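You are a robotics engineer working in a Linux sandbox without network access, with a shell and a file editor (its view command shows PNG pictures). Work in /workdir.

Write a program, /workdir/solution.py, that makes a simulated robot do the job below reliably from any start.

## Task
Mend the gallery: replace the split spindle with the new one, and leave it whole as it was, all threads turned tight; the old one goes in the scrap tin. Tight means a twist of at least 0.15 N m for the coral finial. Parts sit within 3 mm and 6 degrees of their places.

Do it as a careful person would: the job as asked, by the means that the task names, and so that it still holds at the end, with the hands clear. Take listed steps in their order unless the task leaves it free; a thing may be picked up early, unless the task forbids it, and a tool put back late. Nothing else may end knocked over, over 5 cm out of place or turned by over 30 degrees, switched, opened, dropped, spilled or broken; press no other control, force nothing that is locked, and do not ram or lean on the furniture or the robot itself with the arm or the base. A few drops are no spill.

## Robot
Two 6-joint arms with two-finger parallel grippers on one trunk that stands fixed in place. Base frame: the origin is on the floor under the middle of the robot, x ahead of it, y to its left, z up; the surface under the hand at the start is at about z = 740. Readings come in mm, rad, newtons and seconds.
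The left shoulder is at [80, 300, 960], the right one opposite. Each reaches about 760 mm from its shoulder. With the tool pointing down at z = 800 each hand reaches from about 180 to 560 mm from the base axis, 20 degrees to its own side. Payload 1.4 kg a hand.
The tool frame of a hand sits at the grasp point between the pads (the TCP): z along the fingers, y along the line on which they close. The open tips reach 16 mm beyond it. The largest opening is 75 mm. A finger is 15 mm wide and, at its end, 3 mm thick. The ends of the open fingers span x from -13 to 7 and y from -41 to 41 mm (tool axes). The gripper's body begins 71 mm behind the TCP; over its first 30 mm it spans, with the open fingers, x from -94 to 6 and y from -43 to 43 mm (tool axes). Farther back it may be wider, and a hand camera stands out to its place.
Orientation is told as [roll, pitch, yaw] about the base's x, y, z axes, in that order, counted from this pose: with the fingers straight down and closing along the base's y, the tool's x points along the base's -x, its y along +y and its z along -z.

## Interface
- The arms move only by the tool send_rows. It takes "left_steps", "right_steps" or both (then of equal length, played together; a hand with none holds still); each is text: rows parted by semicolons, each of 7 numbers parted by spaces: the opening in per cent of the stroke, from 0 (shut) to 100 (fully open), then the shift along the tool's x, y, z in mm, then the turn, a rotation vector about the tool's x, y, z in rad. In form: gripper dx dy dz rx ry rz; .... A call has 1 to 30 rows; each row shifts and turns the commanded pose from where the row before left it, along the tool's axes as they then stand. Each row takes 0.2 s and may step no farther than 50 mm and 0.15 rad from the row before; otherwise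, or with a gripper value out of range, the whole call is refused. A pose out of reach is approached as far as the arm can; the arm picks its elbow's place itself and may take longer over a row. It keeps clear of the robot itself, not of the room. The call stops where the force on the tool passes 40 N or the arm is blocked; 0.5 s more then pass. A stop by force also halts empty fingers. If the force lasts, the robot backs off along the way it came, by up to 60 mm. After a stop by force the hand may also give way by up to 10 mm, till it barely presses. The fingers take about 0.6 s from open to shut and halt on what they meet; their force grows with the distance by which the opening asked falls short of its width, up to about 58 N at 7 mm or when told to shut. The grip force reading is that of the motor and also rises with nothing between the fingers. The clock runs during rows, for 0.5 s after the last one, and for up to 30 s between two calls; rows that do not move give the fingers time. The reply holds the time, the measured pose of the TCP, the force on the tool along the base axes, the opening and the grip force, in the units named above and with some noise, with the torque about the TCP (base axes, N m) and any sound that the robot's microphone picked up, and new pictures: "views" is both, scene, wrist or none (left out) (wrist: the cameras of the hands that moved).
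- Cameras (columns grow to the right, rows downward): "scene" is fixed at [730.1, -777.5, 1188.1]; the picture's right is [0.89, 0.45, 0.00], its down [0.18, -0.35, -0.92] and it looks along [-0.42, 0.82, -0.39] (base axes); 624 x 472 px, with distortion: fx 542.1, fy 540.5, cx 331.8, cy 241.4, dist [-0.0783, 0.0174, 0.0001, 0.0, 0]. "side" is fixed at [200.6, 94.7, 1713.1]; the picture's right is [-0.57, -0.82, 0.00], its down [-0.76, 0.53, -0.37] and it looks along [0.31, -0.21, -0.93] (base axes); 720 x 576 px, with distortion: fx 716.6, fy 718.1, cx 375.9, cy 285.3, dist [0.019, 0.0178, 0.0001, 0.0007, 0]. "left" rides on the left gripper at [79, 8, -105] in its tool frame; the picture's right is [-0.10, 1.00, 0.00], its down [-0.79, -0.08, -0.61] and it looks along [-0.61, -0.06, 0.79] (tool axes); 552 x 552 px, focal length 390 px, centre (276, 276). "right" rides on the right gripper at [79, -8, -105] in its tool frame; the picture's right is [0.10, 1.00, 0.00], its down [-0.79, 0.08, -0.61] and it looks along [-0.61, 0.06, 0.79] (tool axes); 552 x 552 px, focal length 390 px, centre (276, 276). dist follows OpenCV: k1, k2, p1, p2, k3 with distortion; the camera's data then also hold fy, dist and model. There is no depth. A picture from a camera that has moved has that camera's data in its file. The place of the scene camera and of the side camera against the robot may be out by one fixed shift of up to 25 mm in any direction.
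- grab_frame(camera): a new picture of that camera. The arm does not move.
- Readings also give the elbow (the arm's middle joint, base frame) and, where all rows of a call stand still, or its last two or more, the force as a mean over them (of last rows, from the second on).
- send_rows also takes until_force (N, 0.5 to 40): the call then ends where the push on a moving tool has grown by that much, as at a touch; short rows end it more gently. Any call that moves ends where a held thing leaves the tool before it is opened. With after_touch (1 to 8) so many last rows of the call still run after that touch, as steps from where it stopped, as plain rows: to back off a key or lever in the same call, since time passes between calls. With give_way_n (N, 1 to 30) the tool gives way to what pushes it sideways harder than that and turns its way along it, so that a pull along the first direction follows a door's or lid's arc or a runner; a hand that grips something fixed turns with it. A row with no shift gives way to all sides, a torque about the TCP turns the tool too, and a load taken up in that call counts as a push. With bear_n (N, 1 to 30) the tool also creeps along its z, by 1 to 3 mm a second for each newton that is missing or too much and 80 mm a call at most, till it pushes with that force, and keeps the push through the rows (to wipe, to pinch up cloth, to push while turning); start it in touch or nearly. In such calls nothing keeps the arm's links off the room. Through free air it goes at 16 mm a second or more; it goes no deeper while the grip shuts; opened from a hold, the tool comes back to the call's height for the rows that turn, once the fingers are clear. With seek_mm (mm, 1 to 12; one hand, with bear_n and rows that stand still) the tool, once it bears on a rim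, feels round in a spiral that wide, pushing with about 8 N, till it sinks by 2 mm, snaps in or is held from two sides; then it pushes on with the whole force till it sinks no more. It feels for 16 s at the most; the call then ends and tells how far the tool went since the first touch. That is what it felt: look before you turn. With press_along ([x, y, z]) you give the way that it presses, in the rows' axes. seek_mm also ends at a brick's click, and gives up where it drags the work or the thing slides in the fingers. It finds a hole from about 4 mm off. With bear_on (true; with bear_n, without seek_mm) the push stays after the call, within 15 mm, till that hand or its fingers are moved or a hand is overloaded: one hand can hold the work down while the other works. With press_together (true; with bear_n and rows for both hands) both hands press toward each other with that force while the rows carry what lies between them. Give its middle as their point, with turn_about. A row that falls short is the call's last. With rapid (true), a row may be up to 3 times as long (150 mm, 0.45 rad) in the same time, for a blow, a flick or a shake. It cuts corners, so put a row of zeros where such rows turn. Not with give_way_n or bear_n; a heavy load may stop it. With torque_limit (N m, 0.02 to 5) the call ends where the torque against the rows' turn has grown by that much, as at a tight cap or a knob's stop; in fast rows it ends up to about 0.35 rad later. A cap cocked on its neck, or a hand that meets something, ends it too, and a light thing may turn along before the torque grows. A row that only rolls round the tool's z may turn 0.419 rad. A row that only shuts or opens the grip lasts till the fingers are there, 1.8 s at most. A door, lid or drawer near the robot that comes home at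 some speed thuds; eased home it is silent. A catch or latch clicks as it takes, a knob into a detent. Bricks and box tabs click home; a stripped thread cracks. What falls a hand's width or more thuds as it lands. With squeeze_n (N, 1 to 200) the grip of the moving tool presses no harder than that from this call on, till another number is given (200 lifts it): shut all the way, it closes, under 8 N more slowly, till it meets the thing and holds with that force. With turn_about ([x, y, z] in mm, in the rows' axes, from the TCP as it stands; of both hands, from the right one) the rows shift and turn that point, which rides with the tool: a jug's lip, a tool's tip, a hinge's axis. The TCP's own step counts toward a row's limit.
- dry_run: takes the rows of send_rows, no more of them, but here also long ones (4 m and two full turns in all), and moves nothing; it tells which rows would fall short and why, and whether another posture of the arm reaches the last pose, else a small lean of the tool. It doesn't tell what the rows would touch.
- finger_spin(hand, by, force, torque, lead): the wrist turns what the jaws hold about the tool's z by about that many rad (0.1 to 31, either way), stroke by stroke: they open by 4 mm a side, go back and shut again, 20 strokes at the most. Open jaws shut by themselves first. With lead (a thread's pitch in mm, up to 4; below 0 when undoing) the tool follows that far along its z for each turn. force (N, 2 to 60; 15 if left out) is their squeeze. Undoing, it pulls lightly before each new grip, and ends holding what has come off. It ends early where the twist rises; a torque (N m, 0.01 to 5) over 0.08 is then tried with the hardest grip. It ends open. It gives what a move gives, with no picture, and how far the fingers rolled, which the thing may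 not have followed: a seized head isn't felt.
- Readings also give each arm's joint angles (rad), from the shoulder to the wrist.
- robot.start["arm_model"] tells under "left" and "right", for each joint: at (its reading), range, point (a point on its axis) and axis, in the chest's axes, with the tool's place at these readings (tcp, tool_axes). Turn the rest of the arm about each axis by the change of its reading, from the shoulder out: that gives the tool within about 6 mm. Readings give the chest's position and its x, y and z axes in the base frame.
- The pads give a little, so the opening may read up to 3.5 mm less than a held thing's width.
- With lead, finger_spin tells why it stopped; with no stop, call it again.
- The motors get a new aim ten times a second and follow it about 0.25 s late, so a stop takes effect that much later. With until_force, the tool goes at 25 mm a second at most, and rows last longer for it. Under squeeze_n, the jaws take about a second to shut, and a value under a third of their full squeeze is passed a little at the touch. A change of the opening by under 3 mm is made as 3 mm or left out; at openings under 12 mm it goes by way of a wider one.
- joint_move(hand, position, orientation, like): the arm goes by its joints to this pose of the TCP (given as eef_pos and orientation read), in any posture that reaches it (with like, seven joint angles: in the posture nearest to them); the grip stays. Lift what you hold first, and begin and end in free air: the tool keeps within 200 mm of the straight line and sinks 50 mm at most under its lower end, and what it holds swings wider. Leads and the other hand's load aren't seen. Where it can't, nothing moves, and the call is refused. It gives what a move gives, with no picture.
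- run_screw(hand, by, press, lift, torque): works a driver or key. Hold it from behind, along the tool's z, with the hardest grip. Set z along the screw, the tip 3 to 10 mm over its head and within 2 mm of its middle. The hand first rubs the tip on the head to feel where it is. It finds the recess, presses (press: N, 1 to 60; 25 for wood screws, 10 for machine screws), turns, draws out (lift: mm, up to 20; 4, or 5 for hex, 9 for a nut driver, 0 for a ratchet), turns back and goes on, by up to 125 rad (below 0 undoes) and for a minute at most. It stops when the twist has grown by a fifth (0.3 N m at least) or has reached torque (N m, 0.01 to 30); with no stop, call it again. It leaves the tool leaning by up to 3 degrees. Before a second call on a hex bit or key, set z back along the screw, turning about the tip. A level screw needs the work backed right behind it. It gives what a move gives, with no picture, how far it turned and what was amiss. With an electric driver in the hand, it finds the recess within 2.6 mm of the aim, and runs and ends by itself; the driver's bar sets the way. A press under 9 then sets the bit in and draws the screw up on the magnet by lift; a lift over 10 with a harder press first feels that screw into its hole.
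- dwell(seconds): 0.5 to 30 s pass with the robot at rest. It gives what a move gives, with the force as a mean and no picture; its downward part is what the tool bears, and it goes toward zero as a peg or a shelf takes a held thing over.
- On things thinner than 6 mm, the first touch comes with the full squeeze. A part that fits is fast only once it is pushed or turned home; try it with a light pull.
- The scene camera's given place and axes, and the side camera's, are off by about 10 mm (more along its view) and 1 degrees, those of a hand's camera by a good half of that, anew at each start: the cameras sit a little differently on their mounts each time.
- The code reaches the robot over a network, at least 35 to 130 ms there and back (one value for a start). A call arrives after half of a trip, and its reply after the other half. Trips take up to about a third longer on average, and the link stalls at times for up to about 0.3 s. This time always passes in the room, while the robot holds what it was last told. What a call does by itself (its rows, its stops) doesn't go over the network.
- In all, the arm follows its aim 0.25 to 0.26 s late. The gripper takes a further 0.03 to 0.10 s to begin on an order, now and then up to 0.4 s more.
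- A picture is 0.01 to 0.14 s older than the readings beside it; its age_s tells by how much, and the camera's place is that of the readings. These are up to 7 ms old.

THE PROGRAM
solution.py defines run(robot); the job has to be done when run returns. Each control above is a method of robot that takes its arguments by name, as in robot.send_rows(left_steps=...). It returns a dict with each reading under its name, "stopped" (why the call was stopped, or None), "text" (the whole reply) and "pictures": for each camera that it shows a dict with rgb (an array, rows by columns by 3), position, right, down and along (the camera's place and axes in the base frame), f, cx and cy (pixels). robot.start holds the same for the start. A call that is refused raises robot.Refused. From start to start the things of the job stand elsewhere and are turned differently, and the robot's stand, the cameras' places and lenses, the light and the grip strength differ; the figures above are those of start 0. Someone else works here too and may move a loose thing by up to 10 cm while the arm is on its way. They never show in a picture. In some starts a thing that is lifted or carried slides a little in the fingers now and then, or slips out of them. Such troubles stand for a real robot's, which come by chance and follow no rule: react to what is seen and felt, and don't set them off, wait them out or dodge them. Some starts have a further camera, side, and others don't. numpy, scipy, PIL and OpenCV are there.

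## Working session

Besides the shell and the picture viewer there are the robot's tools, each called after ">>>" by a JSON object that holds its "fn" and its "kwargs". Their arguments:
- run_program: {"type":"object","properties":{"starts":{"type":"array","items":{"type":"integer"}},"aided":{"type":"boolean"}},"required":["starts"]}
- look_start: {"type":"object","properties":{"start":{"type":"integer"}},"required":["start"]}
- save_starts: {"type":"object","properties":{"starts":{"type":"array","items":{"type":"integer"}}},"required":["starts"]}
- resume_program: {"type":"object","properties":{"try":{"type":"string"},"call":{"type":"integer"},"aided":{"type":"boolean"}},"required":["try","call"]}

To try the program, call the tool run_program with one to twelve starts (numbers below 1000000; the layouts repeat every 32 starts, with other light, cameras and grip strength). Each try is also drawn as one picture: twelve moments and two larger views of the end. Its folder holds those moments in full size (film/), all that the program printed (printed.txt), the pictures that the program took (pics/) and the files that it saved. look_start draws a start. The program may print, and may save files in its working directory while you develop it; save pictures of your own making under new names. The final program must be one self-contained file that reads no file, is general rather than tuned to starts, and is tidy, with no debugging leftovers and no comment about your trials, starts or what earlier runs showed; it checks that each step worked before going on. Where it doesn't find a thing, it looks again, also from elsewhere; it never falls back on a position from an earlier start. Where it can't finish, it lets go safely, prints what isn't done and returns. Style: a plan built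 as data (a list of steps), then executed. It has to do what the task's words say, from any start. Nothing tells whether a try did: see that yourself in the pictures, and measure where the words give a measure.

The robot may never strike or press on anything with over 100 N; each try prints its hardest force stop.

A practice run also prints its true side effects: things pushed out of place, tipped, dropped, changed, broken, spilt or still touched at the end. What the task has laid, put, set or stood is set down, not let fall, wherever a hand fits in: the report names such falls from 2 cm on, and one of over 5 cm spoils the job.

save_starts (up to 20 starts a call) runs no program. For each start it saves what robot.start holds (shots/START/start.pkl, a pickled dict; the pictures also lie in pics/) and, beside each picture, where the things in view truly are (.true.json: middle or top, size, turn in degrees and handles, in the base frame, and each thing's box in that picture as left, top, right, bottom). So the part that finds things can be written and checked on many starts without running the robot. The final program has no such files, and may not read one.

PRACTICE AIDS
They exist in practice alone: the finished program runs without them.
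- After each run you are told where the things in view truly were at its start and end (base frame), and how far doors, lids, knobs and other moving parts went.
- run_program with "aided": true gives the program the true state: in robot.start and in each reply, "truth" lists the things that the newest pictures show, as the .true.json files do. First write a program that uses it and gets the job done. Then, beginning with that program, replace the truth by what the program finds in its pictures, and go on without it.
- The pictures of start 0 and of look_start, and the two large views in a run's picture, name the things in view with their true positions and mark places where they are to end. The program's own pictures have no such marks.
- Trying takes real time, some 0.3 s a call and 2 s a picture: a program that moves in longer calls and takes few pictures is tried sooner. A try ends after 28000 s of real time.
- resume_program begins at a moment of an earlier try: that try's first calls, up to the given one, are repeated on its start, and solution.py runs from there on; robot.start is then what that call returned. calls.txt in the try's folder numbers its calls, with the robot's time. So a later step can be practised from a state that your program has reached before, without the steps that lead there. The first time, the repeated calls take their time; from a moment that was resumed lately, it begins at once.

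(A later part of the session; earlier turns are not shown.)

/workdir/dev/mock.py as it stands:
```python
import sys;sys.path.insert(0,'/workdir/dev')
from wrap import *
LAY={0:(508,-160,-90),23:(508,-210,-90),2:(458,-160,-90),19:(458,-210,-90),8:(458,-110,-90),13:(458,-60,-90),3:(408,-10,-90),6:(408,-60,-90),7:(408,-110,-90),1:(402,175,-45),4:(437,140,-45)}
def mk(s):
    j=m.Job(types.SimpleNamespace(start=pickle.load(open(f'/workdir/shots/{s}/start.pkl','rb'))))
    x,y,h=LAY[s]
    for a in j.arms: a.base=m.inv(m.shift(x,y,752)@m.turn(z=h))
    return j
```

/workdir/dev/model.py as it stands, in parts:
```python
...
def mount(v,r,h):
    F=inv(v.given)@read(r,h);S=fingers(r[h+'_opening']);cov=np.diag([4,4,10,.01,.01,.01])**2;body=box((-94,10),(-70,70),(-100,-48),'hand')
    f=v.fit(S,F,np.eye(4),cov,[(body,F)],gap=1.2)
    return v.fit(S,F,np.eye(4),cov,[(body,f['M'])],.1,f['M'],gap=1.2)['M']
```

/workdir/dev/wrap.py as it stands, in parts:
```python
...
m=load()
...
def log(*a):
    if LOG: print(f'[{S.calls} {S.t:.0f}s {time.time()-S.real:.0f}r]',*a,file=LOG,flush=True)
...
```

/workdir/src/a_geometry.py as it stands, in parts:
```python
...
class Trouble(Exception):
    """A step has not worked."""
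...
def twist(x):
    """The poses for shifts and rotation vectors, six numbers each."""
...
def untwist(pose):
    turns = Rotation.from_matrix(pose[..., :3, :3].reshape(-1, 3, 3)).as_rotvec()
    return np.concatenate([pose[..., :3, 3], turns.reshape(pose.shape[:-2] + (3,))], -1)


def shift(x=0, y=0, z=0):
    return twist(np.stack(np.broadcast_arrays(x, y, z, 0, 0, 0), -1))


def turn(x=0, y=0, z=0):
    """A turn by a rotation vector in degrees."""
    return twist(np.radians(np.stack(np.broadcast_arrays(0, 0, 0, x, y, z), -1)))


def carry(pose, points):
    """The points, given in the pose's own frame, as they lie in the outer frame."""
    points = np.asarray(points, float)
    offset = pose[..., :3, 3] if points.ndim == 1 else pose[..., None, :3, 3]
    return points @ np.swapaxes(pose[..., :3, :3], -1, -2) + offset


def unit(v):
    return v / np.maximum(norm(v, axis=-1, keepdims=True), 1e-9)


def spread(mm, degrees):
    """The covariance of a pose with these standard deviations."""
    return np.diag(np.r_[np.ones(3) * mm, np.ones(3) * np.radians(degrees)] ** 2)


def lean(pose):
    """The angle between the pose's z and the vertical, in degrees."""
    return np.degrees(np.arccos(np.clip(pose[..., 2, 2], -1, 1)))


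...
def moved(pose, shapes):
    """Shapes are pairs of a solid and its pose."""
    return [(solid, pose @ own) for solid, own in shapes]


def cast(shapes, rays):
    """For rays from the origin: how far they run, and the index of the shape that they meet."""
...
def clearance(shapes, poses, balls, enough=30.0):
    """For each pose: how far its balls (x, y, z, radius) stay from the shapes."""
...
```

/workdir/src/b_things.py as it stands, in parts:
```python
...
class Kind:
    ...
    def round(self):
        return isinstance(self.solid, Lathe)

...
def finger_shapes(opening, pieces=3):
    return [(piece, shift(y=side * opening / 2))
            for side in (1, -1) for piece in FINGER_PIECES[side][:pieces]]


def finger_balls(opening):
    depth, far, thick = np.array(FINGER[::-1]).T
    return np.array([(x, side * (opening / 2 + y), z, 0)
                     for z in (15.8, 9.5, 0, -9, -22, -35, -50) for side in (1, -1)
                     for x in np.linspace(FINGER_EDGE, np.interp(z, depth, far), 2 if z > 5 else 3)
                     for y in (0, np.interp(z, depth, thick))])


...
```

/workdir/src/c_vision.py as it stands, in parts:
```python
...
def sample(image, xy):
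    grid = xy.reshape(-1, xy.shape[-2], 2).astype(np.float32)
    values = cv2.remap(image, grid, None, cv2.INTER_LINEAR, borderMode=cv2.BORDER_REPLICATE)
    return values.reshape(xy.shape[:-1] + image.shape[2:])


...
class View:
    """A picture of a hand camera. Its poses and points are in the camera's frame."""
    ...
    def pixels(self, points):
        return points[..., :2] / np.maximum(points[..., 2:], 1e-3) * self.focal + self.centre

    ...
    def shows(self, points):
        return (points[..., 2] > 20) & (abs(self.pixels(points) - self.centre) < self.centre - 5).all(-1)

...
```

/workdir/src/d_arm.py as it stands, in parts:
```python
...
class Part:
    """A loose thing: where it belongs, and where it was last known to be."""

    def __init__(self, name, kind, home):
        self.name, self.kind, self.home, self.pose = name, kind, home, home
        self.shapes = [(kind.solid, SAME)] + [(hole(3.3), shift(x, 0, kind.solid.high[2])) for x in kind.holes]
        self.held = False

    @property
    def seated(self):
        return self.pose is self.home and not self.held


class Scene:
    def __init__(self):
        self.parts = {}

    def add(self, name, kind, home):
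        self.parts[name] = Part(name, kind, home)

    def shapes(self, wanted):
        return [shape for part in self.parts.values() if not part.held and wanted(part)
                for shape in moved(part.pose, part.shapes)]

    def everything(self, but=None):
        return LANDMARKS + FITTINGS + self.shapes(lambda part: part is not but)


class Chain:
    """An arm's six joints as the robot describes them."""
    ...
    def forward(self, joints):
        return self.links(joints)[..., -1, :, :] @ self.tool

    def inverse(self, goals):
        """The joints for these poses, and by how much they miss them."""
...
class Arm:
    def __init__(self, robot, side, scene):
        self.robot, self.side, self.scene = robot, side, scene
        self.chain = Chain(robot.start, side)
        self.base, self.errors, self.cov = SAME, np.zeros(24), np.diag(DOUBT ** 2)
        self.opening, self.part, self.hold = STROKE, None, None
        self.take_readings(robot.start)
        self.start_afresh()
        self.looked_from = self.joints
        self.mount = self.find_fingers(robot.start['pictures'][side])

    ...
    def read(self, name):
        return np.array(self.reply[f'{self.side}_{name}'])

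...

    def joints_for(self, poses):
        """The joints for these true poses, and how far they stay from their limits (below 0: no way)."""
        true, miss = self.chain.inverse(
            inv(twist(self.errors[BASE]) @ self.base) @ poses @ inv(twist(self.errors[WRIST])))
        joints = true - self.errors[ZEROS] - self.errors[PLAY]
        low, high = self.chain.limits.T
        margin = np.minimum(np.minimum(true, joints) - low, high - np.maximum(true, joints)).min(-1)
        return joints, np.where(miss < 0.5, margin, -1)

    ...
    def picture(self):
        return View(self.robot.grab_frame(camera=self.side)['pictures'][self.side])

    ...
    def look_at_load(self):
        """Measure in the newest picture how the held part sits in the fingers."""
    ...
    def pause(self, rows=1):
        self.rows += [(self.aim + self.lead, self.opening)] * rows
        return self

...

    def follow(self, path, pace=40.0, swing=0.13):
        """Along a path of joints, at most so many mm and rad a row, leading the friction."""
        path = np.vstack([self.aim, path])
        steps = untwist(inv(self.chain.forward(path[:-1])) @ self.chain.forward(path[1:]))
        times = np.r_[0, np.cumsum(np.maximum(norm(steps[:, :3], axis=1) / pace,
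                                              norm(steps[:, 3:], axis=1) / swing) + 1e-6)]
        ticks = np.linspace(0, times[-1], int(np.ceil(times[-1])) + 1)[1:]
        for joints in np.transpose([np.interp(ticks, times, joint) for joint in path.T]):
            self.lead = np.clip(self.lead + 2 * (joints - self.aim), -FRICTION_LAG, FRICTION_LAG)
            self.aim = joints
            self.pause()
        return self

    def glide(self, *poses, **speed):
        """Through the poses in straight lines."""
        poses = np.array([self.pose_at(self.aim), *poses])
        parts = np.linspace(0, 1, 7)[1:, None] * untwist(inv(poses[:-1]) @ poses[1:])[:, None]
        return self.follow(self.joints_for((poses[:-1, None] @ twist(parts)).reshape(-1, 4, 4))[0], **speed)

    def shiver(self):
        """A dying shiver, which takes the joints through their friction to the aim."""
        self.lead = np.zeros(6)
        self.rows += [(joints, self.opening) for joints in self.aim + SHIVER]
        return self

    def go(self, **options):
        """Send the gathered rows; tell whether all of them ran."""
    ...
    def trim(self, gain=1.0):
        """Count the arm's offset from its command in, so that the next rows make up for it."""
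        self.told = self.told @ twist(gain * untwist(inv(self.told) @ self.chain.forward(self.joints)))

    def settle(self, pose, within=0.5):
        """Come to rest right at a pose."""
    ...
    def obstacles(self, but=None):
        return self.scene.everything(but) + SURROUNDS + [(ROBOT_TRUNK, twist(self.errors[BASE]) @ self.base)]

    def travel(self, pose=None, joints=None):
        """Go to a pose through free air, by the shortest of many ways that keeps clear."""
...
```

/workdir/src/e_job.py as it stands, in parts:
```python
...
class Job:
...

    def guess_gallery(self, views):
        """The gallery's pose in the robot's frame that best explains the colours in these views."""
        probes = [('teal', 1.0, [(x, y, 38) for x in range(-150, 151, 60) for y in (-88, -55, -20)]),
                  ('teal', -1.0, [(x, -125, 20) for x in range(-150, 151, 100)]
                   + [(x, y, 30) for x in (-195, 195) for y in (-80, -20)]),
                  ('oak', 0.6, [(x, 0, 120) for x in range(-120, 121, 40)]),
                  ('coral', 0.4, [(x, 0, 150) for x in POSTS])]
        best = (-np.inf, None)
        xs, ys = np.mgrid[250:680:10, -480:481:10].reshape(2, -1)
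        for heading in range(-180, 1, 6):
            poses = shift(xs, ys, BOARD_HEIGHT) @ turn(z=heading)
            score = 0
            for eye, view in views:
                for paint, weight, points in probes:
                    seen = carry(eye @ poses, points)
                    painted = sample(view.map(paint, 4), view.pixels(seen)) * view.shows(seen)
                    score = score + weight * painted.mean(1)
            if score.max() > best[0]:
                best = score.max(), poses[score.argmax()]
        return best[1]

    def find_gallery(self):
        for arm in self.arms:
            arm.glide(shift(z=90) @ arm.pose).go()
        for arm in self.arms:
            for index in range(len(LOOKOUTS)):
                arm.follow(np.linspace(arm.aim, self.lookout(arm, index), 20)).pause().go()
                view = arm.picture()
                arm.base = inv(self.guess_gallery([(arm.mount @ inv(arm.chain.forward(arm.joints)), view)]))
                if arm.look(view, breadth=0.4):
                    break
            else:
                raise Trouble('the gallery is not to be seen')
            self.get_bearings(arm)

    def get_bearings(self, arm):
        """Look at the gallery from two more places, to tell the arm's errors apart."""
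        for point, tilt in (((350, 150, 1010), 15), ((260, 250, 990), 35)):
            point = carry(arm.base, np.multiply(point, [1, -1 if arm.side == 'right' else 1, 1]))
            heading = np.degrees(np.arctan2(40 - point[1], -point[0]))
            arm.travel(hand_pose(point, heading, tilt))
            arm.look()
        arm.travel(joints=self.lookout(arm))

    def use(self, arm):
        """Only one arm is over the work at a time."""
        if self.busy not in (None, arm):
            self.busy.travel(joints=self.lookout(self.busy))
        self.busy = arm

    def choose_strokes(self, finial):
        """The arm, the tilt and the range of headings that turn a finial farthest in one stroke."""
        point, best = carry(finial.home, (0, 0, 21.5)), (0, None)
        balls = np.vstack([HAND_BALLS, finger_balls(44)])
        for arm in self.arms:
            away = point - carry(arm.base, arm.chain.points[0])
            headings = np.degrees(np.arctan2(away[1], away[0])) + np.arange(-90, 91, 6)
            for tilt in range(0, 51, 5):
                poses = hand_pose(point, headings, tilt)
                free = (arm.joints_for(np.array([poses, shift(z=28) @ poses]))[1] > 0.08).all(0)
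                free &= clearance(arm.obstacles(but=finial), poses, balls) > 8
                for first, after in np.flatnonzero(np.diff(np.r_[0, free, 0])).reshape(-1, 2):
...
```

View /workdir/tmp/pm.png

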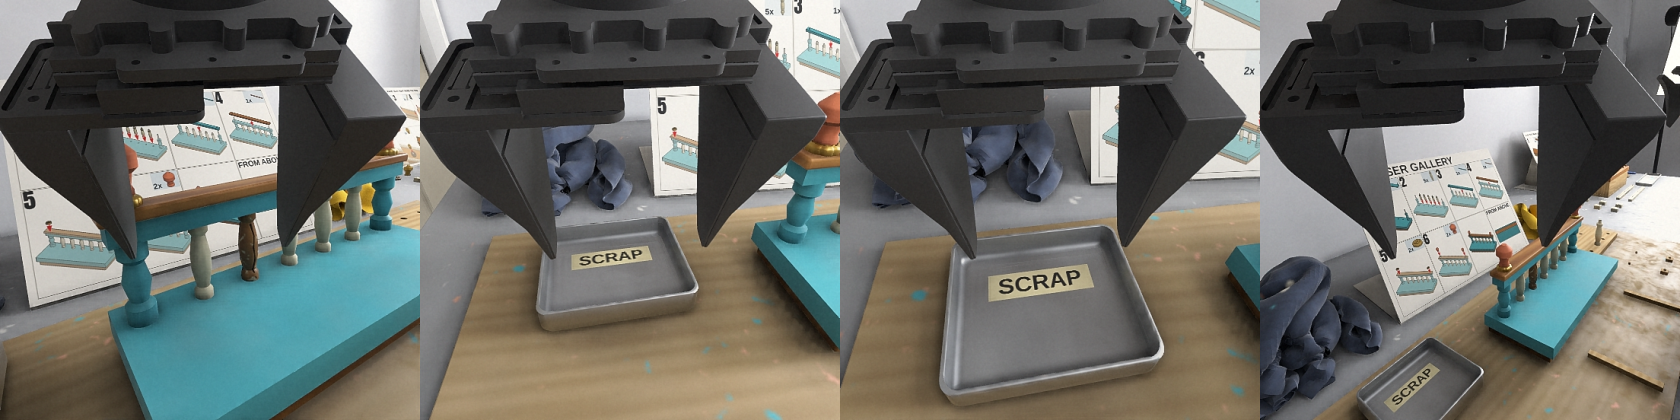

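```bash
cd /workdir; python3 - <<'E'
s=open('src/e_job.py').read()
guess=s[s.index("    def guess_gallery("):s.index("    def find_gallery(")]
new='''# ---------------------------------------------------------------- choosing poses

HEADINGS = np.arange(-90, 270, 15)
HOVER = 45


def hand_pose(point, heading, tilt):
    """The tool with its pads at a point and its fingers leaning forward along a heading."""
    return shift(*point) @ turn(z=heading) @ turn(y=-np.asarray(tilt)) @ DOWN @ inv(shift(*PAD))


def grasp(kind, tilt, along=0):
    """The tool's pose on a part, in the part's frame, heading along its x."""
    if kind.grip_height:
        return hand_pose((along, 0, kind.grip_height), 0, tilt)
    pose = hand_pose((0, 0, 0), 0, tilt)
    corner = carry(pose, (FINGER_EDGE, 0, FINGER[0][0]))
    return shift(*((-np.interp(tilt, (0, 30), (5.3, 3)), 0, 0.7) - corner)) @ pose


def hover(part, pose):
    """The pose over this one in which a part is clear of its stud, its socket or its neighbours."""
    over_home = norm((pose - part.home)[:2, 3]) < 10
    return shift(z=max(part.kind.entry + 12 - pose[2, 3], 25) if over_home else 25) @ pose


def merit(arm, poses, rise=0.0, part=None, opening=STROKE):
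    """How well an arm can take these poses and rise from them; -inf where it cannot."""
    joints, margin = arm.joints_for(np.array([poses, shift(z=rise) @ poses]))
    margin = margin.min(0)
    room = clearance(arm.obstacles(), poses, HAND_BALLS)
    fingers_free = clearance(arm.obstacles(but=part), poses, finger_balls(opening + 6)) > 0
    worth = 60 * np.minimum(margin, 0.4) + np.minimum(room, 15) - 2 * abs(joints[0, ..., 5])
    return np.where((margin > 0.07) & (room > 4) & fingers_free, worth, -np.inf)


def best_of(options, complaint):
    """The choice of the highest worth among (worth, choice) pairs."""
    worth, choice = max(options, key=lambda option: option[0], default=(-np.inf, None))
    if worth == -np.inf:
        raise Trouble(complaint)
    return choice


def best_heading(arm, part, pose, grasps):
    """For each grasp: its merit on the part in this pose, and the pose turned the best way for it."""
    poses = pose @ turn(z=HEADINGS if part.kind.round else [0])
    worth = merit(arm, poses @ np.array(grasps)[:, None], (hover(part, pose) - pose)[2, 3],
                  part, part.kind.width + 14)
    return worth.max(1), poses[worth.argmax(1)]


# ---------------------------------------------------------------- the job

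# Where the right hand waits and looks round from, in the robot's frame: point, heading, tilt.
LOOKOUTS = [((270, -370, 1050), 42, 32), ((310, -250, 1060), 15, 28), ((260, -130, 1060), 65, 30),
            ((300, -380, 1060), -15, 28)]
PITCH = 1.0


class Job:
    def __init__(self, robot):
        self.scene = Scene()
        self.parts = self.scene.parts
        self.arms = [Arm(robot, side, self.scene) for side in ('right', 'left')]
        self.busy = None
        for side, x in zip(('left', 'right'), POSTS):
            self.scene.add(f'{side} finial', FINIAL, shift(x, 0, 130))
            self.scene.add(f'{side} collar', COLLAR, shift(x, 0, 123))
        self.scene.add('cap', CAP, shift(z=114))
        self.scene.add('rail', RAIL, shift(z=POST_TOP))
        for x in SOCKETS:
            self.scene.add(f'spindle at {x}', SPINDLE, shift(x, 0, BASE_TOP - 10))

    @staticmethod
    def lookout(arm, index=0):
        (x, y, z), heading, tilt = LOOKOUTS[index]
        sign = 1 if arm.side == 'right' else -1
        return arm.chain.inverse(hand_pose((x, sign * y, z), sign * heading, tilt))[0]

    def use(self, arm):
        """Only one arm is over the work at a time."""
        if self.busy not in (None, arm):
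            self.busy.travel(joints=self.lookout(self.busy))
        self.busy = arm
        return arm

    def nearest_arm(self, point):
        return min(self.arms, key=lambda arm: norm((point - arm.shoulder)[:2]) - 60 * (arm is self.busy))

    # ------------------------------------------------------------ finding things

'''+guess+'''    def find_gallery(self):
        for arm in self.arms:
            arm.glide(shift(z=90) @ arm.pose).follow(np.linspace(arm.aim, self.lookout(arm), 20)).pause().go()
        for arm in self.arms[::-1]:
            self.use(arm)
            for index in range(len(LOOKOUTS)):
                if index:
                    arm.follow(np.linspace(arm.aim, self.lookout(arm, index), 20)).pause().go()
                view = arm.picture()
                arm.base = inv(self.guess_gallery([(arm.mount @ inv(arm.chain.forward(arm.joints)), view)]))
                if arm.look(view, breadth=0.4):
                    break
            else:
                raise Trouble('the gallery is not to be seen')
            point = carry(arm.base, (350, -150 if arm.side == 'right' else 150, 1010))
            arm.travel(hand_pose(point, np.degrees(np.arctan2(40 - point[1], -point[0])), 15))
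            if not arm.look():
                raise Trouble('the gallery is not where it first seemed to be')

    def views_of(self, points, arm=None, but=None, count=3):
        """Look at these points from one place after the other, and yield the arm each time."""
        points = np.array(points, float)
        middle = points.mean(0)
        arm = self.use(arm or self.nearest_arm(middle))
        heading, tilt, away = np.array(np.meshgrid(HEADINGS, (0, 12, 24, 36), (190, 250, 320, 400))).reshape(3, -1)
        aims = carry(inv(arm.mount), np.outer(away, unit(np.array([0, -0.33, 1]))))
        poses = hand_pose(middle, heading, tilt) @ shift(*(PAD - aims).T)
        worth = merit(arm, poses) - away / 10
        worth[clearance(arm.obstacles(), poses, np.vstack([HAND_BALLS, finger_balls(STROKE)])) < 25] = -np.inf
        arm.opening = arm.opening if arm.part else STROKE
        hand = moved(arm.mount, finger_shapes(arm.opening) + [(PALM, SAME)])
        for index in np.flatnonzero(worth > -np.inf):
            eye = arm.mount @ inv(poses[index])
            seen = carry(eye, points)
            depth, _ = cast(moved(eye, self.scene.everything(but)) + hand, unit(seen))
            worth[index] += 150 * np.mean(arm.view.shows(seen * [1.1, 1.1, 1]) & (depth > norm(seen, axis=1) - 18))
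        for _ in range(count):
            index = best_of(zip(worth, range(len(worth))), 'there is no place to look from')
            worth -= 25 * (norm((poses - poses[index])[:, :3, 3], axis=1) < 100)
            arm.travel(poses[index])
            arm.look()
            yield arm

    def find_split_spindle(self):
        """The split spindle is the one that is much browner than the rest."""
        bellies = np.array([[(x, 0, z) for z in range(55, 80, 4)] for x in SOCKETS])
        for arm in self.views_of(bellies.mean(1)):
            hue = np.median(sample(arm.view.hue, arm.view.pixels(carry(arm.eye, bellies))), 1)
            *_, second, first = np.argsort(hue[:, 0])
            log('hue', hue[:, 0])
            if hue[first, 0] - hue[second, 0] > 0.1:
                old = self.parts.pop(f'spindle at {SOCKETS[first]}')
                self.scene.add('split spindle', SPLIT_SPINDLE, old.home)
                return
        raise Trouble('no spindle looks split')

    def find_new_spindle(self):
        new = Part('new spindle', SPINDLE, self.parts['split spindle'].home)
        for arm in self.views_of([(x, y, z) for x, y in RACK_HOLES for z in (20, 80)]):
            fit = max((arm.sight(new, shift(x, y, 4), spread((3, 3, 0.7), 1)) for x, y in RACK_HOLES),
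                      key=lambda fit: fit.share)
            if fit.share > 0.6:
                new.pose, self.parts[new.name] = fit.pose, new
                return
        raise Trouble('the new spindle is not to be seen')

    def find_tin(self):
        tin = Part('tin', TIN, shift(-300, 20))
        for arm in self.views_of(carry(tin.pose, [(x, y, 25) for x in (-65, 65) for y in (-55, 55)])):
            fit = arm.sight(tin, tin.pose, spread((15, 15, 0.7), (0.3, 0.3, 6)))
            if fit.share > 0.55:
                tin.pose, self.parts[tin.name] = fit.pose, tin
                return
        raise Trouble('the scrap tin is not to be seen')

    def confirm(self, arm, part, doubt=4.0):
        """Check in the newest picture that a part rests where it is thought to, and note its pose."""
        fit = arm.sight(part, part.pose, spread((doubt if part.kind.round else 1.0, doubt, 0.4), (0.3, 0.3, 1.5)))
        log('  confirm', part.name, untwist(fit.pose) * [1, 1, 1, 57, 57, 57])
        if fit.share > 0.5 and not part.seated:
            part.pose = fit.pose
        return fit.share > 0.5

    # ------------------------------------------------------------ taking and putting

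    def choose_grasp(self, part, goal):
        """The arm, the part's pose turned the way it is taken, and the grasp, for a move to the goal."""
        tilt, along, side = np.array(np.meshgrid(range(0, 51, 5), 0, 0) if part.kind.round else
                                     np.meshgrid(range(0, 31, 5), range(-60, 61, 20), (0, 180))).reshape(3, -1)
        grasps = turn(z=side) @ np.array([grasp(part.kind, *each) for each in zip(tilt, along)])
        options = []
        for arm in self.arms:
            taking, poses = best_heading(arm, part, part.pose, grasps)
            worth = taking + best_heading(arm, part, goal, grasps)[0] + 4 * (arm is self.busy)
            worth -= 0.8 * abs(tilt - (10 if part.kind.round else 0)) + 0.2 * abs(along)
            options += [(worth[i], (arm, poses[i], grasps[i])) for i in range(len(grasps))]
        return best_of(options, f'no hand can move the {part.name}')

    def take(self, part, arm, pose, grip):
        """Grip a part and lift it clear."""
        self.use(arm)
        turned = inv(part.pose) @ pose
        arm.opening = part.kind.width + 14
        arm.travel(shift(z=min(HOVER, part.kind.solid.high[2] - part.kind.grip_height + 22)) @ pose @ grip)
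        arm.look()
        if not self.confirm(arm, part):
            raise Trouble(f'the {part.name} is not where it was')
        arm.settle(shift(z=4) @ part.pose @ turned @ grip, 2)
        arm.look()
        self.confirm(arm, part, 1.0)
        arm.settle(part.pose @ turned @ grip, 1.0 if part.kind.grip_height else 0.6)
        arm.grip(part.kind.width - 5).go()
        arm.take_up(part, part.pose @ turned)
        arm.glide(hover(part, part.pose) @ turned @ grip, pace=5).pause().go()
        self.check_load(arm)

    def check_load(self, arm):
        """Where the held part is, by a new picture."""
        arm.look()
        if abs(arm.read('opening') - arm.part.kind.width + 1.2) > 2.2 or not arm.look_at_load():
            raise Trouble(f'the {arm.part.name} is not in the fingers')
        log('  load', arm.part.name, untwist(arm.load) * [1, 1, 1, 57, 57, 57], 'lean', lean(arm.load).round(1))
        return arm.load

    def bring(self, arm, pose):
        """Carry the held part over a pose, and tell that pose turned the way in which it is put."""
        worth, poses = best_heading(arm, arm.part, pose, [inv(arm.hold)])
        pose = best_of(zip(worth, poses), f'the hand cannot put the {arm.part.name} there')
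        arm.travel(hover(arm.part, pose) @ inv(arm.hold))
        self.check_load(arm)
        return pose

    def let_go(self, arm, pose):
        """Open the fingers round a part that rests in this pose, rise, and see that it stays."""
        part, here = arm.part, arm.pose
        arm.glide(here).pause().grip(part.kind.width + 12)
        arm.put_down(pose)
        arm.glide(shift(z=part.kind.solid.high[2] - part.kind.grip_height + 22) @ here, pace=10).pause().go()
        arm.look()
        if not self.confirm(arm, part, 2.0):
            raise Trouble(f'the {part.name} has not stayed where it was put')

    def set_down(self, arm, pose):
        pose = self.bring(arm, pose)
        arm.glide(shift(z=6) @ pose @ inv(arm.hold), pace=8)
        arm.glide(shift(z=-2.5) @ pose @ inv(arm.hold), pace=2.5).pause().go()
        self.let_go(arm, shift(*(arm.load - pose)[:2, 3]) @ pose)

    def press_in(self, arm, pose, height):
        """Press the held part down to a height, feeling round if it catches; tell whether it got there."""
        ends = [(x, 0, 0) for x in arm.part.kind.holes or [0]]
        pose = shift(z=height - pose[2, 3]) @ pose
        for size in (0, 2.5, 4.5, 7):
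            aim = shift(z=-2.5) @ pose @ inv(arm.hold)
            arm.glide(aim, pace=2.5)
            if size:
                angles = np.linspace(0, 6 * np.pi, 25)
                radii = size * np.minimum(1, 1.6 * np.sin(angles / 6))
                for x, y in zip(radii * np.cos(angles), 0.6 * radii * np.sin(angles)):
                    arm.glide(shift(*pose[:2, :2] @ (x, y)) @ aim)
            arm.pause().go()
            lack = carry(self.check_load(arm), ends)[:, 2].max() - height
            log('  press', size, 'lack', lack)
            if lack < 1.5:
                return True
        return False

    def enter(self, arm, depth):
        """Bring the held part to its home and start it on its stud or in its socket."""
        part = arm.part
        pose = self.bring(arm, part.home)
        above = shift(z=part.kind.entry + 3 - pose[2, 3]) @ pose
        for _ in range(3):
            for _ in range(3):
                arm.settle(above @ inv(arm.hold), 0.7)
                if norm((self.check_load(arm) - above)[:2, 3]) < 0.7:
                    break
            if self.press_in(arm, pose, part.kind.entry - depth):
                return pose
            arm.glide(shift(z=4) @ above @ inv(arm.hold), pace=5).go()
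        raise Trouble(f'the {part.name} will not go in')

    # ------------------------------------------------------------ the steps for plain parts

    def take_off(self, name, place):
        part, goal = self.parts[name], shift(*place)
        self.take(part, *self.choose_grasp(part, goal))
        self.set_down(self.busy, goal)

    def put_on(self, name):
        part = self.parts[name]
        if not part.kind.round:
            for arm in self.views_of(carry(part.pose, [(-160, 0, 10), (160, 0, 10)]), but=part):
                fit = arm.sight(part, part.pose, spread((4, 4, 0.4), (0.3, 0.3, 2)))
                log('  bar', untwist(fit.pose) * [1, 1, 1, 57, 57, 57])
                if fit.share > 0.5:
                    part.pose = fit.pose
                    break
        self.take(part, *self.choose_grasp(part, part.home))
        arm = self.busy
        pose = self.enter(arm, 4.5)
        if not self.press_in(arm, pose, pose[2, 3]):
            raise Trouble(f'the {name} will not go down')
        self.let_go(arm, part.home)

    def scrap(self, name):
        """Lay a spindle in the tin: it is leant over, stood on the floor and lowered about its foot."""
        part, tin = self.parts[name], self.parts['tin']
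        floor, length = carry(tin.pose, (0, 0, TIN_FLOOR)), part.kind.grip_height
        heading, tilt = np.array(np.meshgrid(HEADINGS, range(-20, 51, 5))).reshape(2, -1)
        laid, tilts, options = hand_pose(floor + (0, 0, 15), heading, tilt), np.arange(0, 51, 5), []
        for arm in self.arms:
            grasps = [grasp(part.kind, each) for each in tilts]
            taking, poses = best_heading(arm, part, part.pose, grasps)
            leaning = abs(tilt - tilts[:, None])
            worth = taking[:, None] + merit(arm, laid, 60, tin, 30) + np.minimum(leaning, 50)
            worth[(leaning < 30) | (leaning > 60)] = -np.inf
            i, k = np.unravel_index(worth.argmax(), worth.shape)
            options.append((worth[i, k], (arm, poses[i], grasps[i], laid[k])))
        arm, pose, grip, end = best_of(options, f'no hand can bring the {name} to the tin')
        self.take(part, arm, pose, grip)
        axis = (end @ arm.hold)[:3, 2]
        last = np.arccos(12 / length)
        arc = [shift(*unit(axis[:2]) * length * (np.sin(angle) - np.sin(last)),
                     length * (np.cos(angle) - np.cos(last))) @ end
               for angle in np.linspace(np.arccos(axis[2]), last, 8)]
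        arm.travel(shift(z=38) @ arc[0])
        self.check_load(arm)
        arm.glide(shift(z=8) @ arc[0], pace=10).glide(arc[0], pace=3).go()
        arm.grip(0).glide(*arc, pace=3).go(squeeze_n=9)
        arm.picture()
        arm.grip(part.kind.width + 14).glide(shift(z=60) @ end, pace=15).pause().go(squeeze_n=200)
        bearing = np.degrees(np.arctan2(axis[1], axis[0]))
        arm.put_down(shift(*floor) @ shift(z=8) @ turn(z=bearing) @ turn(y=90) @ shift(z=-length))
        arm.look()

    # ------------------------------------------------------------ the steps for the finials

    def choose_strokes(self, finial, place):
        """The arm, the grasp and the range of headings that turn a finial farthest in one stroke."""
        tilts, options = np.arange(0, 51, 5), []
        grasps = np.array([grasp(FINIAL, tilt) for tilt in tilts])
        for arm in self.arms:
            away = finial.home[:3, 3] - arm.shoulder
            headings = np.degrees(np.arctan2(away[1], away[0])) + np.arange(-96, 97, 6)
            worth = merit(arm, finial.home @ turn(z=headings) @ grasps[:, None], 22, finial, 40)
            for tilt, grip, row, elsewhere in zip(tilts, grasps, worth, best_heading(arm, finial, place, grasps)[0]):
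                for first, after in np.flatnonzero(np.diff(np.r_[0, row > 15, 0])).reshape(-1, 2):
                    low, high = headings[first], headings[after - 1]
                    options.append((high - low - 1.5 * abs(tilt - 10) + row[first:after].mean() + elsewhere,
                                    (arm, grip, low, high)))
        return best_of(options, f'no hand can turn the {finial.name}')

    @staticmethod
    def swing(arm, pose, grip, first, last, swing=0.4):
        """Turn the hand about a finial's axis from one heading to another."""
        return arm.glide(*pose @ turn(z=np.linspace(first, last, 16)) @ grip, swing=swing)

    @staticmethod
    def comes_up(arm):
        """Pull lightly on what the fingers hold, and tell whether it rises."""
        here = arm.pose
        arm.glide(shift(z=7) @ here, pace=4).pause().go()
        log('  rise', (arm.pose - here)[2, 3])
        if (arm.pose - here)[2, 3] > 3.2:
            return True
        arm.glide(here)
        return False

    def unscrew(self, name, place):
        finial, goal = self.parts[name], shift(*place)
        arm, grip, low, high = self.choose_strokes(finial, goal)
        self.use(arm).opening = FINIAL.width + 14
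        heading = (low + high) / 2
        arm.travel(shift(z=35) @ finial.pose @ turn(z=heading) @ grip)
        arm.look()
        arm.glide(finial.pose @ turn(z=heading) @ grip, pace=12)
        for stop in (high, (low + high) / 2, low):
            self.swing(arm, finial.pose, grip, heading, stop).shiver().go(rapid=True)
            arm.trim(0.5)
            arm.look()
            heading = stop
        for turned in np.arange(1, 9 * 360 / (high - low)) * (high - low) / 360:
            arm.grip(FINIAL.width - 5)
            self.swing(arm, finial.pose, grip, low, high).pause().go(rapid=True)
            finial.pose = shift(z=PITCH * turned) @ finial.home
            if turned > 3 and self.comes_up(arm):
                break
            if turned > 4.5:
                self.swing(arm, finial.pose, grip, high, high - 30).pause()
            self.swing(arm.grip(FINIAL.width + 14), finial.pose, grip, high - 30, low).pause(2)
        else:
            arm.go(rapid=True)
            raise Trouble(f'the {name} does not come off')
        arm.take_up(finial, arm.pose @ inv(grip))
        arm.glide(hover(finial, finial.home) @ turn(z=high) @ grip, pace=6).pause().go()
        self.check_load(arm)
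        self.set_down(arm, goal)

    def screw_on(self, name):
        finial = self.parts[name]
        arm, grip, low, high = self.choose_strokes(finial, finial.pose)
        self.take(finial, arm, best_heading(arm, finial, finial.pose, [grip])[1][0], grip)
        pose = self.enter(arm, 4.0)
        heading = (np.degrees(np.arctan2(pose[1, 0], pose[0, 0])) - low + 90) % 360 + low - 90
        pose = shift(z=5.5) @ finial.home
        self.swing(arm, pose, inv(arm.hold), heading, high, 0.25).pause()
        self.swing(arm, shift(z=-4) @ pose, inv(arm.hold), high, low, 0.25).pause().go(rapid=True)
        self.check_load(arm)
        if self.comes_up(arm):
            raise Trouble(f'the thread of the {name} does not take')
        arm.put_down(pose)
        for turned in np.arange(1, 9 * 360 / (high - low)) * (high - low) / 360:
            finial.pose = shift(z=max(0, 5.5 - PITCH * turned)) @ finial.home
            self.swing(arm.grip(FINIAL.width + 14), finial.pose, grip, low, high).pause(2)
            self.swing(arm.grip(FINIAL.width - 3), finial.pose, grip, high, low).pause(2).go(rapid=True)
            if arm.read('ft_torque')[2] > 0.15:
                break
        arm.picture()
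        arm.take_up(finial, arm.pose @ inv(grip))
        self.let_go(arm, finial.home)

    def clear_away(self):
        self.use(None)


PLAN = [
    ('find_gallery',),
    ('find_new_spindle',),
    ('find_split_spindle',),
    ('unscrew', 'right finial', (135, -68, BASE_TOP)),
    ('take_off', 'right collar', (85, -68, BASE_TOP)),
    ('unscrew', 'left finial', (-135, -68, BASE_TOP)),
    ('take_off', 'left collar', (-85, -68, BASE_TOP)),
    ('take_off', 'cap', (0, -150, 8)),
    ('take_off', 'rail', (0, -150, 17)),
    ('find_tin',),
    ('scrap', 'split spindle'),
    ('put_on', 'new spindle'),
    ('put_on', 'rail'),
    ('put_on', 'cap'),
    ('put_on', 'left collar'),
    ('screw_on', 'left finial'),
    ('put_on', 'right collar'),
    ('screw_on', 'right finial'),
    ('clear_away',),
]


def run(robot):
    job = Job(robot)
    for action, *details in PLAN:
        getattr(job, action)(*details)
'''
open('src/e_job.py','w').write(new)
s=open('src/d_arm.py').read()
s=s.replace('''    def joints_for(''','''    @property
    def load(self):
        """The pose of the held part."""
        return self.pose @ self.hold

    @property
    def shoulder(self):
        return carry(self.base, self.chain.points[0])

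    def take_up(self, part, pose):
        self.part, self.hold, part.held = part, inv(self.pose) @ pose, True

    def put_down(self, pose):
        self.part.pose, self.part.held, self.part = pose, False, None

    def joints_for(''')
open('src/d_arm.py','w').write(s)
E
cat >> dev/mock.py <<'E'
import wrap
class Fake:
    """ideal kinematic robot, no physics"""
    Refused=ValueError
    def __init__(s,st):
        s.start=st;s.r={k:v for k,v in st.items() if k!='pictures'};s.ch={h:m.Chain(st,h) for h in('left','right')}
        s.P={h:m.twist(np.r_[st[h+'_eef_pos'],m.Rotation.from_euler('xyz',st[h+'_orientation']).as_rotvec()])@m.DOWN for h in s.ch}
    def send_rows(s,rapid=False,**k):
        s.r=dict(s.r);s.r['text']=''
        for h in s.ch:
            if h+'_steps' in k:
                R=np.array([r.split() for r in k[h+'_steps'].split(';')],float);f=3 if rapid else 1
                assert len(R)<=30 and m.norm(R[:,1:4],axis=1).max()<=50*f and m.norm(R[:,4:],axis=1).max()<=.15*f and 0<=R[:,0].min() and R[:,0].max()<=100,R
                Ps=[]
                for r in R: s.P[h]=s.P[h]@m.twist(r[1:]);Ps.append(s.P[h])
                miss=s.ch[h].inverse(np.array(Ps))[1].max()
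                if miss>1: print('   REACH',round(miss),[x.name for x in traceback.extract_stack()[-7:-3]])
                s.r['time']+=.6+.2*len(R);s.r[h+'_eef_pos']=s.P[h][:3,3];s.r[h+'_orientation']=m.Rotation.from_matrix((s.P[h]@m.DOWN)[:3,:3]).as_euler('xyz');s.r[h+'_opening']=R[-1,0]*.75+3.5*(R[-1,0]<35)
        return s.r
    def grab_frame(s,camera): return dict(pictures=s.start['pictures'],text='',stopped=None)
E
cat > dev/t15.py <<'E'
from mock import *
def look(s,view=None,breadth=1):
    if not hasattr(s,'view'): s.view=m.View(s.robot.start['pictures'][s.side])
    s.eye=s.mount@m.inv(s.pose);s.sure=True;S.pic+=1;return True
m.Arm.look=look;m.Arm.picture=lambda s:None;m.Arm.look_at_load=lambda s:True
def sight(s,part,pose,cov,breadth=1):
    f=m.Fit(pose,None,None,[1]*99)
    if part.name=='new spindle' and pose[0,3]>200 and m.norm(pose[:2,3]-(265,-20))>9: f.share=0
    return f
m.Arm.sight=sight
def cu(arm):
    arm.go(rapid=True)
    return arm.part is None and any(p.pose[2,3]>135.6 for p in arm.scene.parts.values())
m.Job.comes_up=staticmethod(cu)
tk=m.Arm.take_up;pd=m.Arm.put_down
def ht(a):
    P=a.pose;y=P[:3,1];h=np.degrees(np.arctan2(-y[0],y[1]));return f"{h:.0f}/{np.degrees(np.arcsin(-P[2,0])):.0f}/{a.joints_for(P)[1]:.1f}"
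def t(s,p,q): out.append(f'{p.name.replace(" ","")[:6]}:{s.side[0]} {ht(s)}');tk(s,p,q)
def d(s,q): out.append('>'+ht(s)+' |');pd(s,q)
m.Arm.take_up=t;m.Arm.put_down=d
for s in eval(sys.argv[1]):
    out=[];S.pic=0;x,y,h=LAY[s];m.Job.guess_gallery=lambda self,v:m.shift(x,y,752)@m.turn(z=h)
    r=Fake(pickle.load(open(f'/workdir/shots/{s}/start.pkl','rb')));t0=time.time();j=m.Job(r)
    try:
        for a,*dd in m.PLAN: getattr(j,a)(*dd)
    except m.Trouble as e: print('  TROUBLE',a,dd,e,[x.name for x in traceback.extract_tb(e.__traceback__)])
    print(s,LAY[s],f"sim {r.r['time']:.0f} pics {S.pic} cpu {time.time()-t0:.0f}",*out[:int(sys.argv[2])])
E
export OMP_NUM_THREADS=1; python3 dev/t15.py "[0,3]" 99
```

```text
Traceback (most recent call last):
  File "/workdir/dev/t15.py", line 25, in <module>
    for a,*dd in m.PLAN: getattr(j,a)(*dd)
                         ~~~~~~~~~~~~^^^^^
  File "/workdir/src/e_job.py", line 171, in find_new_spindle
    new = Part('new spindle', SPINDLE, self.parts['split spindle'].home)
                                       ~~~~~~~~~~^^^^^^^^^^^^^^^^^
KeyError: 'split spindle'
```

```bash
cd /workdir; python3 - <<'E'
s=open('src/e_job.py').read()
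s=s.replace("""    ('find_new_spindle',),
    ('find_split_spindle',),""","""    ('find_split_spindle',),
    ('find_new_spindle',),""")
open('src/e_job.py','w').write(s)
s=open('dev/t15.py').read()
s=s.replace("for s in eval","""def fs(s):
    next(s.views_of([(x,0,68) for x in m.SOCKETS]));s.scene.add('split spindle',m.SPLIT_SPINDLE,s.parts.pop('spindle at -45').home)
m.Job.find_split_spindle=fs
for s in eval""")
open('dev/t15.py','w').write(s)
E
export OMP_NUM_THREADS=1; python3 dev/t15.py "[0,3]" 99
```

```text
0 (508, -160, -90) sim 656 pics 104 cpu 13 rightf:r 174/30/0.2 >90/30/0.8 | rightc:r 90/30/1.1 >90/30/0.9 | leftfi:r -172/40/0.3 >119/40/1.1 | leftco:r 120/30/0.8 >104/30/1.1 | cap:r 180/5/0.3 >180/5/1.0 | rail:r 180/10/0.3 >180/10/1.0 | splits:l 75/45/0.7 >-30/-5/0.4 | newspi:r 75/10/0.8 >105/10/0.5 | rail:r -180/10/1.0 >-180/10/0.4 | cap:r -180/5/1.0 >180/5/0.3 | leftco:r 105/30/1.1 >120/30/0.8 | leftfi:r 120/40/1.1 >56/40/0.3 | leftfi:r 56/40/0.3 >56/40/0.3 | rightc:r 75/25/1.0 >90/25/0.9 | rightf:r 75/25/1.0 >0/25/0.2 | rightf:r 0/25/0.2 >0/25/0.2 |Traceback (most recent call last):
  File "/workdir/dev/t15.py", line 28, in <module>
    for a,*dd in m.PLAN: getattr(j,a)(*dd)
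                         ~~~~~~~~~~~~^^^^^
  File "/workdir/src/e_job.py", line 312, in put_on
    self.take(part, *self.choose_grasp(part, part.home))
    ~~~~~~~~~^^^^^^^^^^^^^^^^^^^^^^^^^^^^^^^^^^^^^^^^^^^
  File "/workdir/src/e_job.py", line 217, in take
    arm.travel(shift(z=min(HOVER, part.kind.solid.high[2] - part.kind.grip_height + 22)) @ pose @ grip)
    ~~~~~~~~~~^^^^^^^^^^^^^^^^^^^^^^^^^^^^^^^^^^^^^^^^^^^^^^^^^^^^^^^^^^^^^^^^^^^^^^^^^^^^^^^^^^^^^^^^^
  File "/workdir/src/d_arm.py", line 304, in travel
    if best[0] > 12 or not self.follow(best[1], pace=28 if self.part else 42).pause().go():
                           ~~~~~~~~~~~~~~~~~~~~~~~~~~~~~~~~~~~~~~~~~~~~~~~~~~~~~~~~~~~~~^^
  File "/workdir/src/d_arm.py", line 256, in go
    self.take_readings(self.robot.send_rows(**{f'{self.side}_steps': text}, **options))
                       ~~~~~~~~~~~~~~~~~~~~^^^^^^^^^^^^^^^^^^^^^^^^^^^^^^^^^^^^^^^^^^^
  File "/workdir/dev/mock.py", line 21, in send_rows
    assert len(R)<=30 and m.norm(R[:,1:4],axis=1).max()<=50*f and m.norm(R[:,4:],axis=1).max()<=.15*f and 0<=R[:,0].min() and R[:,0].max()<=100,R
           ^^^^^^^^^^^^^^^^^^^^^^^^^^^^^^^^^^^^^^^^^^^^^^^^^^^^^^^^^^^^^^^^^^^^^^^^^^^^^^^^^^^^^^^^^^^^^^^^^^^^^^^^^^^^^^^^^^^^^^^^^^^^^^^^^^^^
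AssertionError: [[ 40.   -17.61   5.64 -26.97   0.13  -0.03  -0.07]
 [ 40.   -14.77   6.88 -25.51   0.11  -0.04  -0.06]
 [ 40.   -14.73   7.06 -26.62   0.11  -0.04  -0.06]
 [ 40.   -14.64   7.16 -27.74   0.11  -0.04  -0.05]
 [ 40.   -14.49   7.19 -28.86   0.11  -0.05  -0.05]
 [ 40.   -14.3    7.15 -29.98   0.11  -0.05  -0.05]
 [ 40.   -14.06   7.03 -31.09   0.11  -0.06  -0.05]
 [ 40.   -13.79   6.85 -32.17   0.11  -0.06  -0.04]
 [ 40.    -0.82   2.38  -7.57   0.02  -0.01   0.04]
 [ 40.    11.75   1.47  17.03  -0.07   0.04   0.12]
 [ 40.     8.08   0.79  13.82  -0.05   0.04   0.11]
 [ 40.     6.87   0.9   14.56  -0.05   0.05   0.11]
 [ 40.     5.67   1.25  15.3   -0.04   0.06   0.11]
 [ 40.     4.54   1.86  16.03  -0.04   0.07   0.1 ]
 [ 40.     3.51   2.77  16.78  -0.03   0.07   0.1 ]
 [ 40.     2.66   3.99  17.55  -0.02   0.08   0.1 ]
 [ 40.     2.07   5.55  18.34  -0.     0.09   0.09]
 [ 40.   -14.8   -1.62  38.15  -0.     0.06   0.02]
 [ 40.   -11.7   -0.96  39.74   0.     0.06   0.01]
 [ 40.    -8.18  -0.28  40.62   0.     0.06   0.01]
 [ 40.    -4.66   0.27  41.18   0.     0.06   0.01]
 [ 40.    -1.18   0.68  41.42   0.     0.06   0.01]
 [ 40.     2.22   0.96  41.37   0.01   0.06   0.01]
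 [ 40.     5.53   1.1   41.06   0.01   0.06   0.01]
 [ 40.     8.72   1.11  40.5    0.01   0.06   0.01]
 [ 40.    11.77   0.98  39.72   0.01   0.06   0.01]
 [ 40.     0.    -0.     0.    -0.     0.    -0.  ]]
```

```bash
cd /workdir; sed -i 's/pace=40.0, swing=0.13/pace=40.0, swing=0.12/; s/pace=28 if self.part else 42/pace=28 if self.part else 40/' src/d_arm.py; sed -i 's/-68, BASE_TOP/-75, BASE_TOP/' src/e_job.py; export OMP_NUM_THREADS=1; (python3 dev/t15.py "[23,8,13,3]" 18 > tmp/a.txt 2>&1 &  python3 dev/t15.py "[7,1,4]" 18 > tmp/b.txt 2>&1; wait); cat tmp/a.txt tmp/b.txt | cut -c1-520
```

```text
23 (508, -210, -90) sim 665 pics 104 cpu 12 rightf:r 174/25/0.1 >90/25/0.9 | rightc:r 90/25/0.9 >90/25/0.9 | leftfi:r -171/30/0.2 >119/30/1.1 | leftco:r 120/25/0.8 >89/25/1.1 | cap:r 180/0/0.3 >-180/-0/0.9 | rail:r 180/-0/0.3 >180/-0/0.9 | splits:r 15/-0/0.4 >120/45/0.8 | newspi:r 75/10/0.7 >105/10/0.6 | rail:r 180/-0/0.9 >180/-0/0.3 |
8 (458, -110, -90) sim 657 pics 104 cpu 12 rightf:r -167/30/0.2 >105/30/0.6 | rightc:r 90/25/1.0 >90/25/0.8 | leftfi:l 134/30/0.2 >75/30/1.1 | leftco:l 60/30/1.0 >60/30/1.2 | cap:r -180/5/0.4 >180/5/1.0 | rail:r -180/5/0.4 >180/5/1.0 | splits:l 90/50/0.9 >75/0/0.4 | newspi:r 75/10/0.9 >120/10/0.6 | rail:r -180/5/1.0 >180/5/0.4 |
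   REACH 627 ['<module>', 'put_on', 'take']
13 (458, -60, -90) sim 662 pics 104 cpu 12 rightf:r -159/5/0.3 >-150/5/0.4 | rightc:r 105/30/1.1 >121/30/0.7 | leftfi:l 158/10/0.2 >-45/10/0.3 | leftco:l 60/30/1.0 >60/30/1.0 | cap:r -180/20/0.5 >180/20/0.9 | rail:r 180/20/0.6 >180/20/0.9 | splits:l 90/50/0.9 >90/0/0.4 | newspi:r 90/10/0.9 >120/10/0.5 | rail:r 180/20/0.9 >180/20/0.6 |
   REACH 647 ['<module>', 'put_on', 'take']
3 (408, -10, -90) sim 663 pics 104 cpu 12 rightf:r -150/10/0.3 >-135/10/0.3 | rightc:r 120/30/1.0 >119/30/0.7 | leftfi:l 160/10/0.3 >-45/10/0.3 | leftco:l 60/30/1.0 >60/30/0.7 | cap:l 0/15/0.5 >0/15/1.1 | rail:l 0/20/0.6 >0/20/1.0 | splits:l 90/50/0.9 >90/0/0.6 | newspi:r 90/10/1.0 >120/10/0.6 | rail:r -180/15/1.0 >180/15/0.6 |
   REACH 540 ['<module>', 'unscrew', 'set_down', 'bring']
   REACH 540 ['<module>', 'unscrew']
Traceback (most recent call last):
  File "/workdir/dev/t15.py", line 28, in <module>
    for a,*dd in m.PLAN: getattr(j,a)(*dd)
                         ~~~~~~~~~~~~^^^^^
  File "/workdir/src/e_job.py", line 411, in unscrew
    self.set_down(arm, goal)
    ~~~~~~~~~~~~~^^^^^^^^^^^
  File "/workdir/src/e_job.py", line 260, in set_down
    self.let_go(arm, shift(*(arm.load - pose)[:2, 3]) @ pose)
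    ~~~~~~~~~~~^^^^^^^^^^^^^^^^^^^^^^^^^^^^^^^^^^^^^^^^^^^^^^
  File "/workdir/src/e_job.py", line 251, in let_go
    arm.glide(shift(z=part.kind.solid.high[2] - part.kind.grip_height + 22) @ here, pace=10).pause().go()
    ~~~~~~~~~~~~~~~~~~~~~~~~~~~~~~~~~~~~~~~~~~~~~~~~~~~~~~~~~~~~~~~~~~~~~~~~~~~~~~~~~~~~~~~~~~~~~~~~~~~^^
  File "/workdir/src/d_arm.py", line 256, in go
    self.take_readings(self.robot.send_rows(**{f'{self.side}_steps': text}, **options))
                       ~~~~~~~~~~~~~~~~~~~~^^^^^^^^^^^^^^^^^^^^^^^^^^^^^^^^^^^^^^^^^^^
  File "/workdir/dev/mock.py", line 21, in send_rows
    assert len(R)<=30 and m.norm(R[:,1:4],axis=1).max()<=50*f and m.norm(R[:,4:],axis=1).max()<=.15*f and 0<=R[:,0].min() and R[:,0].max()<=100,R
           ^^^^^^^^^^^^^^^^^^^^^^^^^^^^^^^^^^^^^^^^^^^^^^^^^^^^^^^^^^^^^^^^^^^^^^^^^^^^^^^^^^^^^^^^^^^^^^^^^^^^^^^^^^^^^^^^^^^^^^^^^^^^^^^^^^^^
AssertionError: [[ 26.4    2.42 -11.11  -4.2   -0.01   0.    -0.17]
 [ 26.4    2.96 -11.49  -0.93  -0.     0.    -0.17]
 [ 26.4    2.55 -11.29  -0.65  -0.     0.    -0.16]
 [ 26.4    3.2  -10.8   -0.58  -0.     0.    -0.16]
 [ 26.4    3.61 -10.33  -0.46  -0.     0.    -0.16]
 [ 26.4    4.02  -9.75  -0.37  -0.     0.    -0.16]
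 [ 26.4    4.43  -9.02  -0.3   -0.     0.    -0.16]
 [ 26.4    4.72  -8.23  -0.23  -0.     0.    -0.16]
 [ 26.4    4.88  -7.39  -0.16  -0.     0.    -0.16]
 [ 26.4    4.9   -6.53  -0.09  -0.    -0.    -0.16]
 [ 26.4    4.79  -5.67  -0.02  -0.    -0.    -0.16]
 [ 26.4    4.54  -4.83   0.05  -0.    -0.    -0.16]
 [ 26.4    4.16  -4.04   0.12  -0.    -0.    -0.16]
 [ 26.4    3.65  -3.31   0.19  -0.    -0.    -0.16]
 [ 26.4    3.03  -2.66   0.26  -0.    -0.    -0.16]
 [ 26.4    2.32  -2.11   0.33  -0.    -0.    -0.16]
 [ 26.4    1.51  -1.69   0.4   -0.    -0.    -0.16]
 [ 26.4    0.65  -1.39   0.47  -0.    -0.    -0.16]
 [ 26.4   -0.26  -1.23   0.54  -0.    -0.    -0.16]
 [ 26.4   -1.19  -1.22   0.61   0.    -0.    -0.16]
 [ 26.4   -2.11  -1.36   0.67   0.    -0.    -0.16]
 [ 26.4   -3.    -1.64   0.74   0.    -0.    -0.16]
 [ 26.4    1.06   2.42   3.3    0.03   0.    -0.06]
 [ 26.4    0.     0.     0.    -0.    -0.     0.  ]
 [ 49.07   0.     0.     0.    -0.    -0.     0.  ]
 [ 49.07   2.03  -0.89 -10.17   0.     0.     0.  ]
 [ 49.07   1.12   0.34  -8.58  -0.     0.     0.  ]
 [ 49.07   1.14   0.31  -8.56  -0.     0.     0.  ]
 [ 49.07   1.12   0.35  -8.57  -0.     0.     0.  ]
 [ 49.07   0.     0.     0.    -0.     0.     0.  ]]
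```

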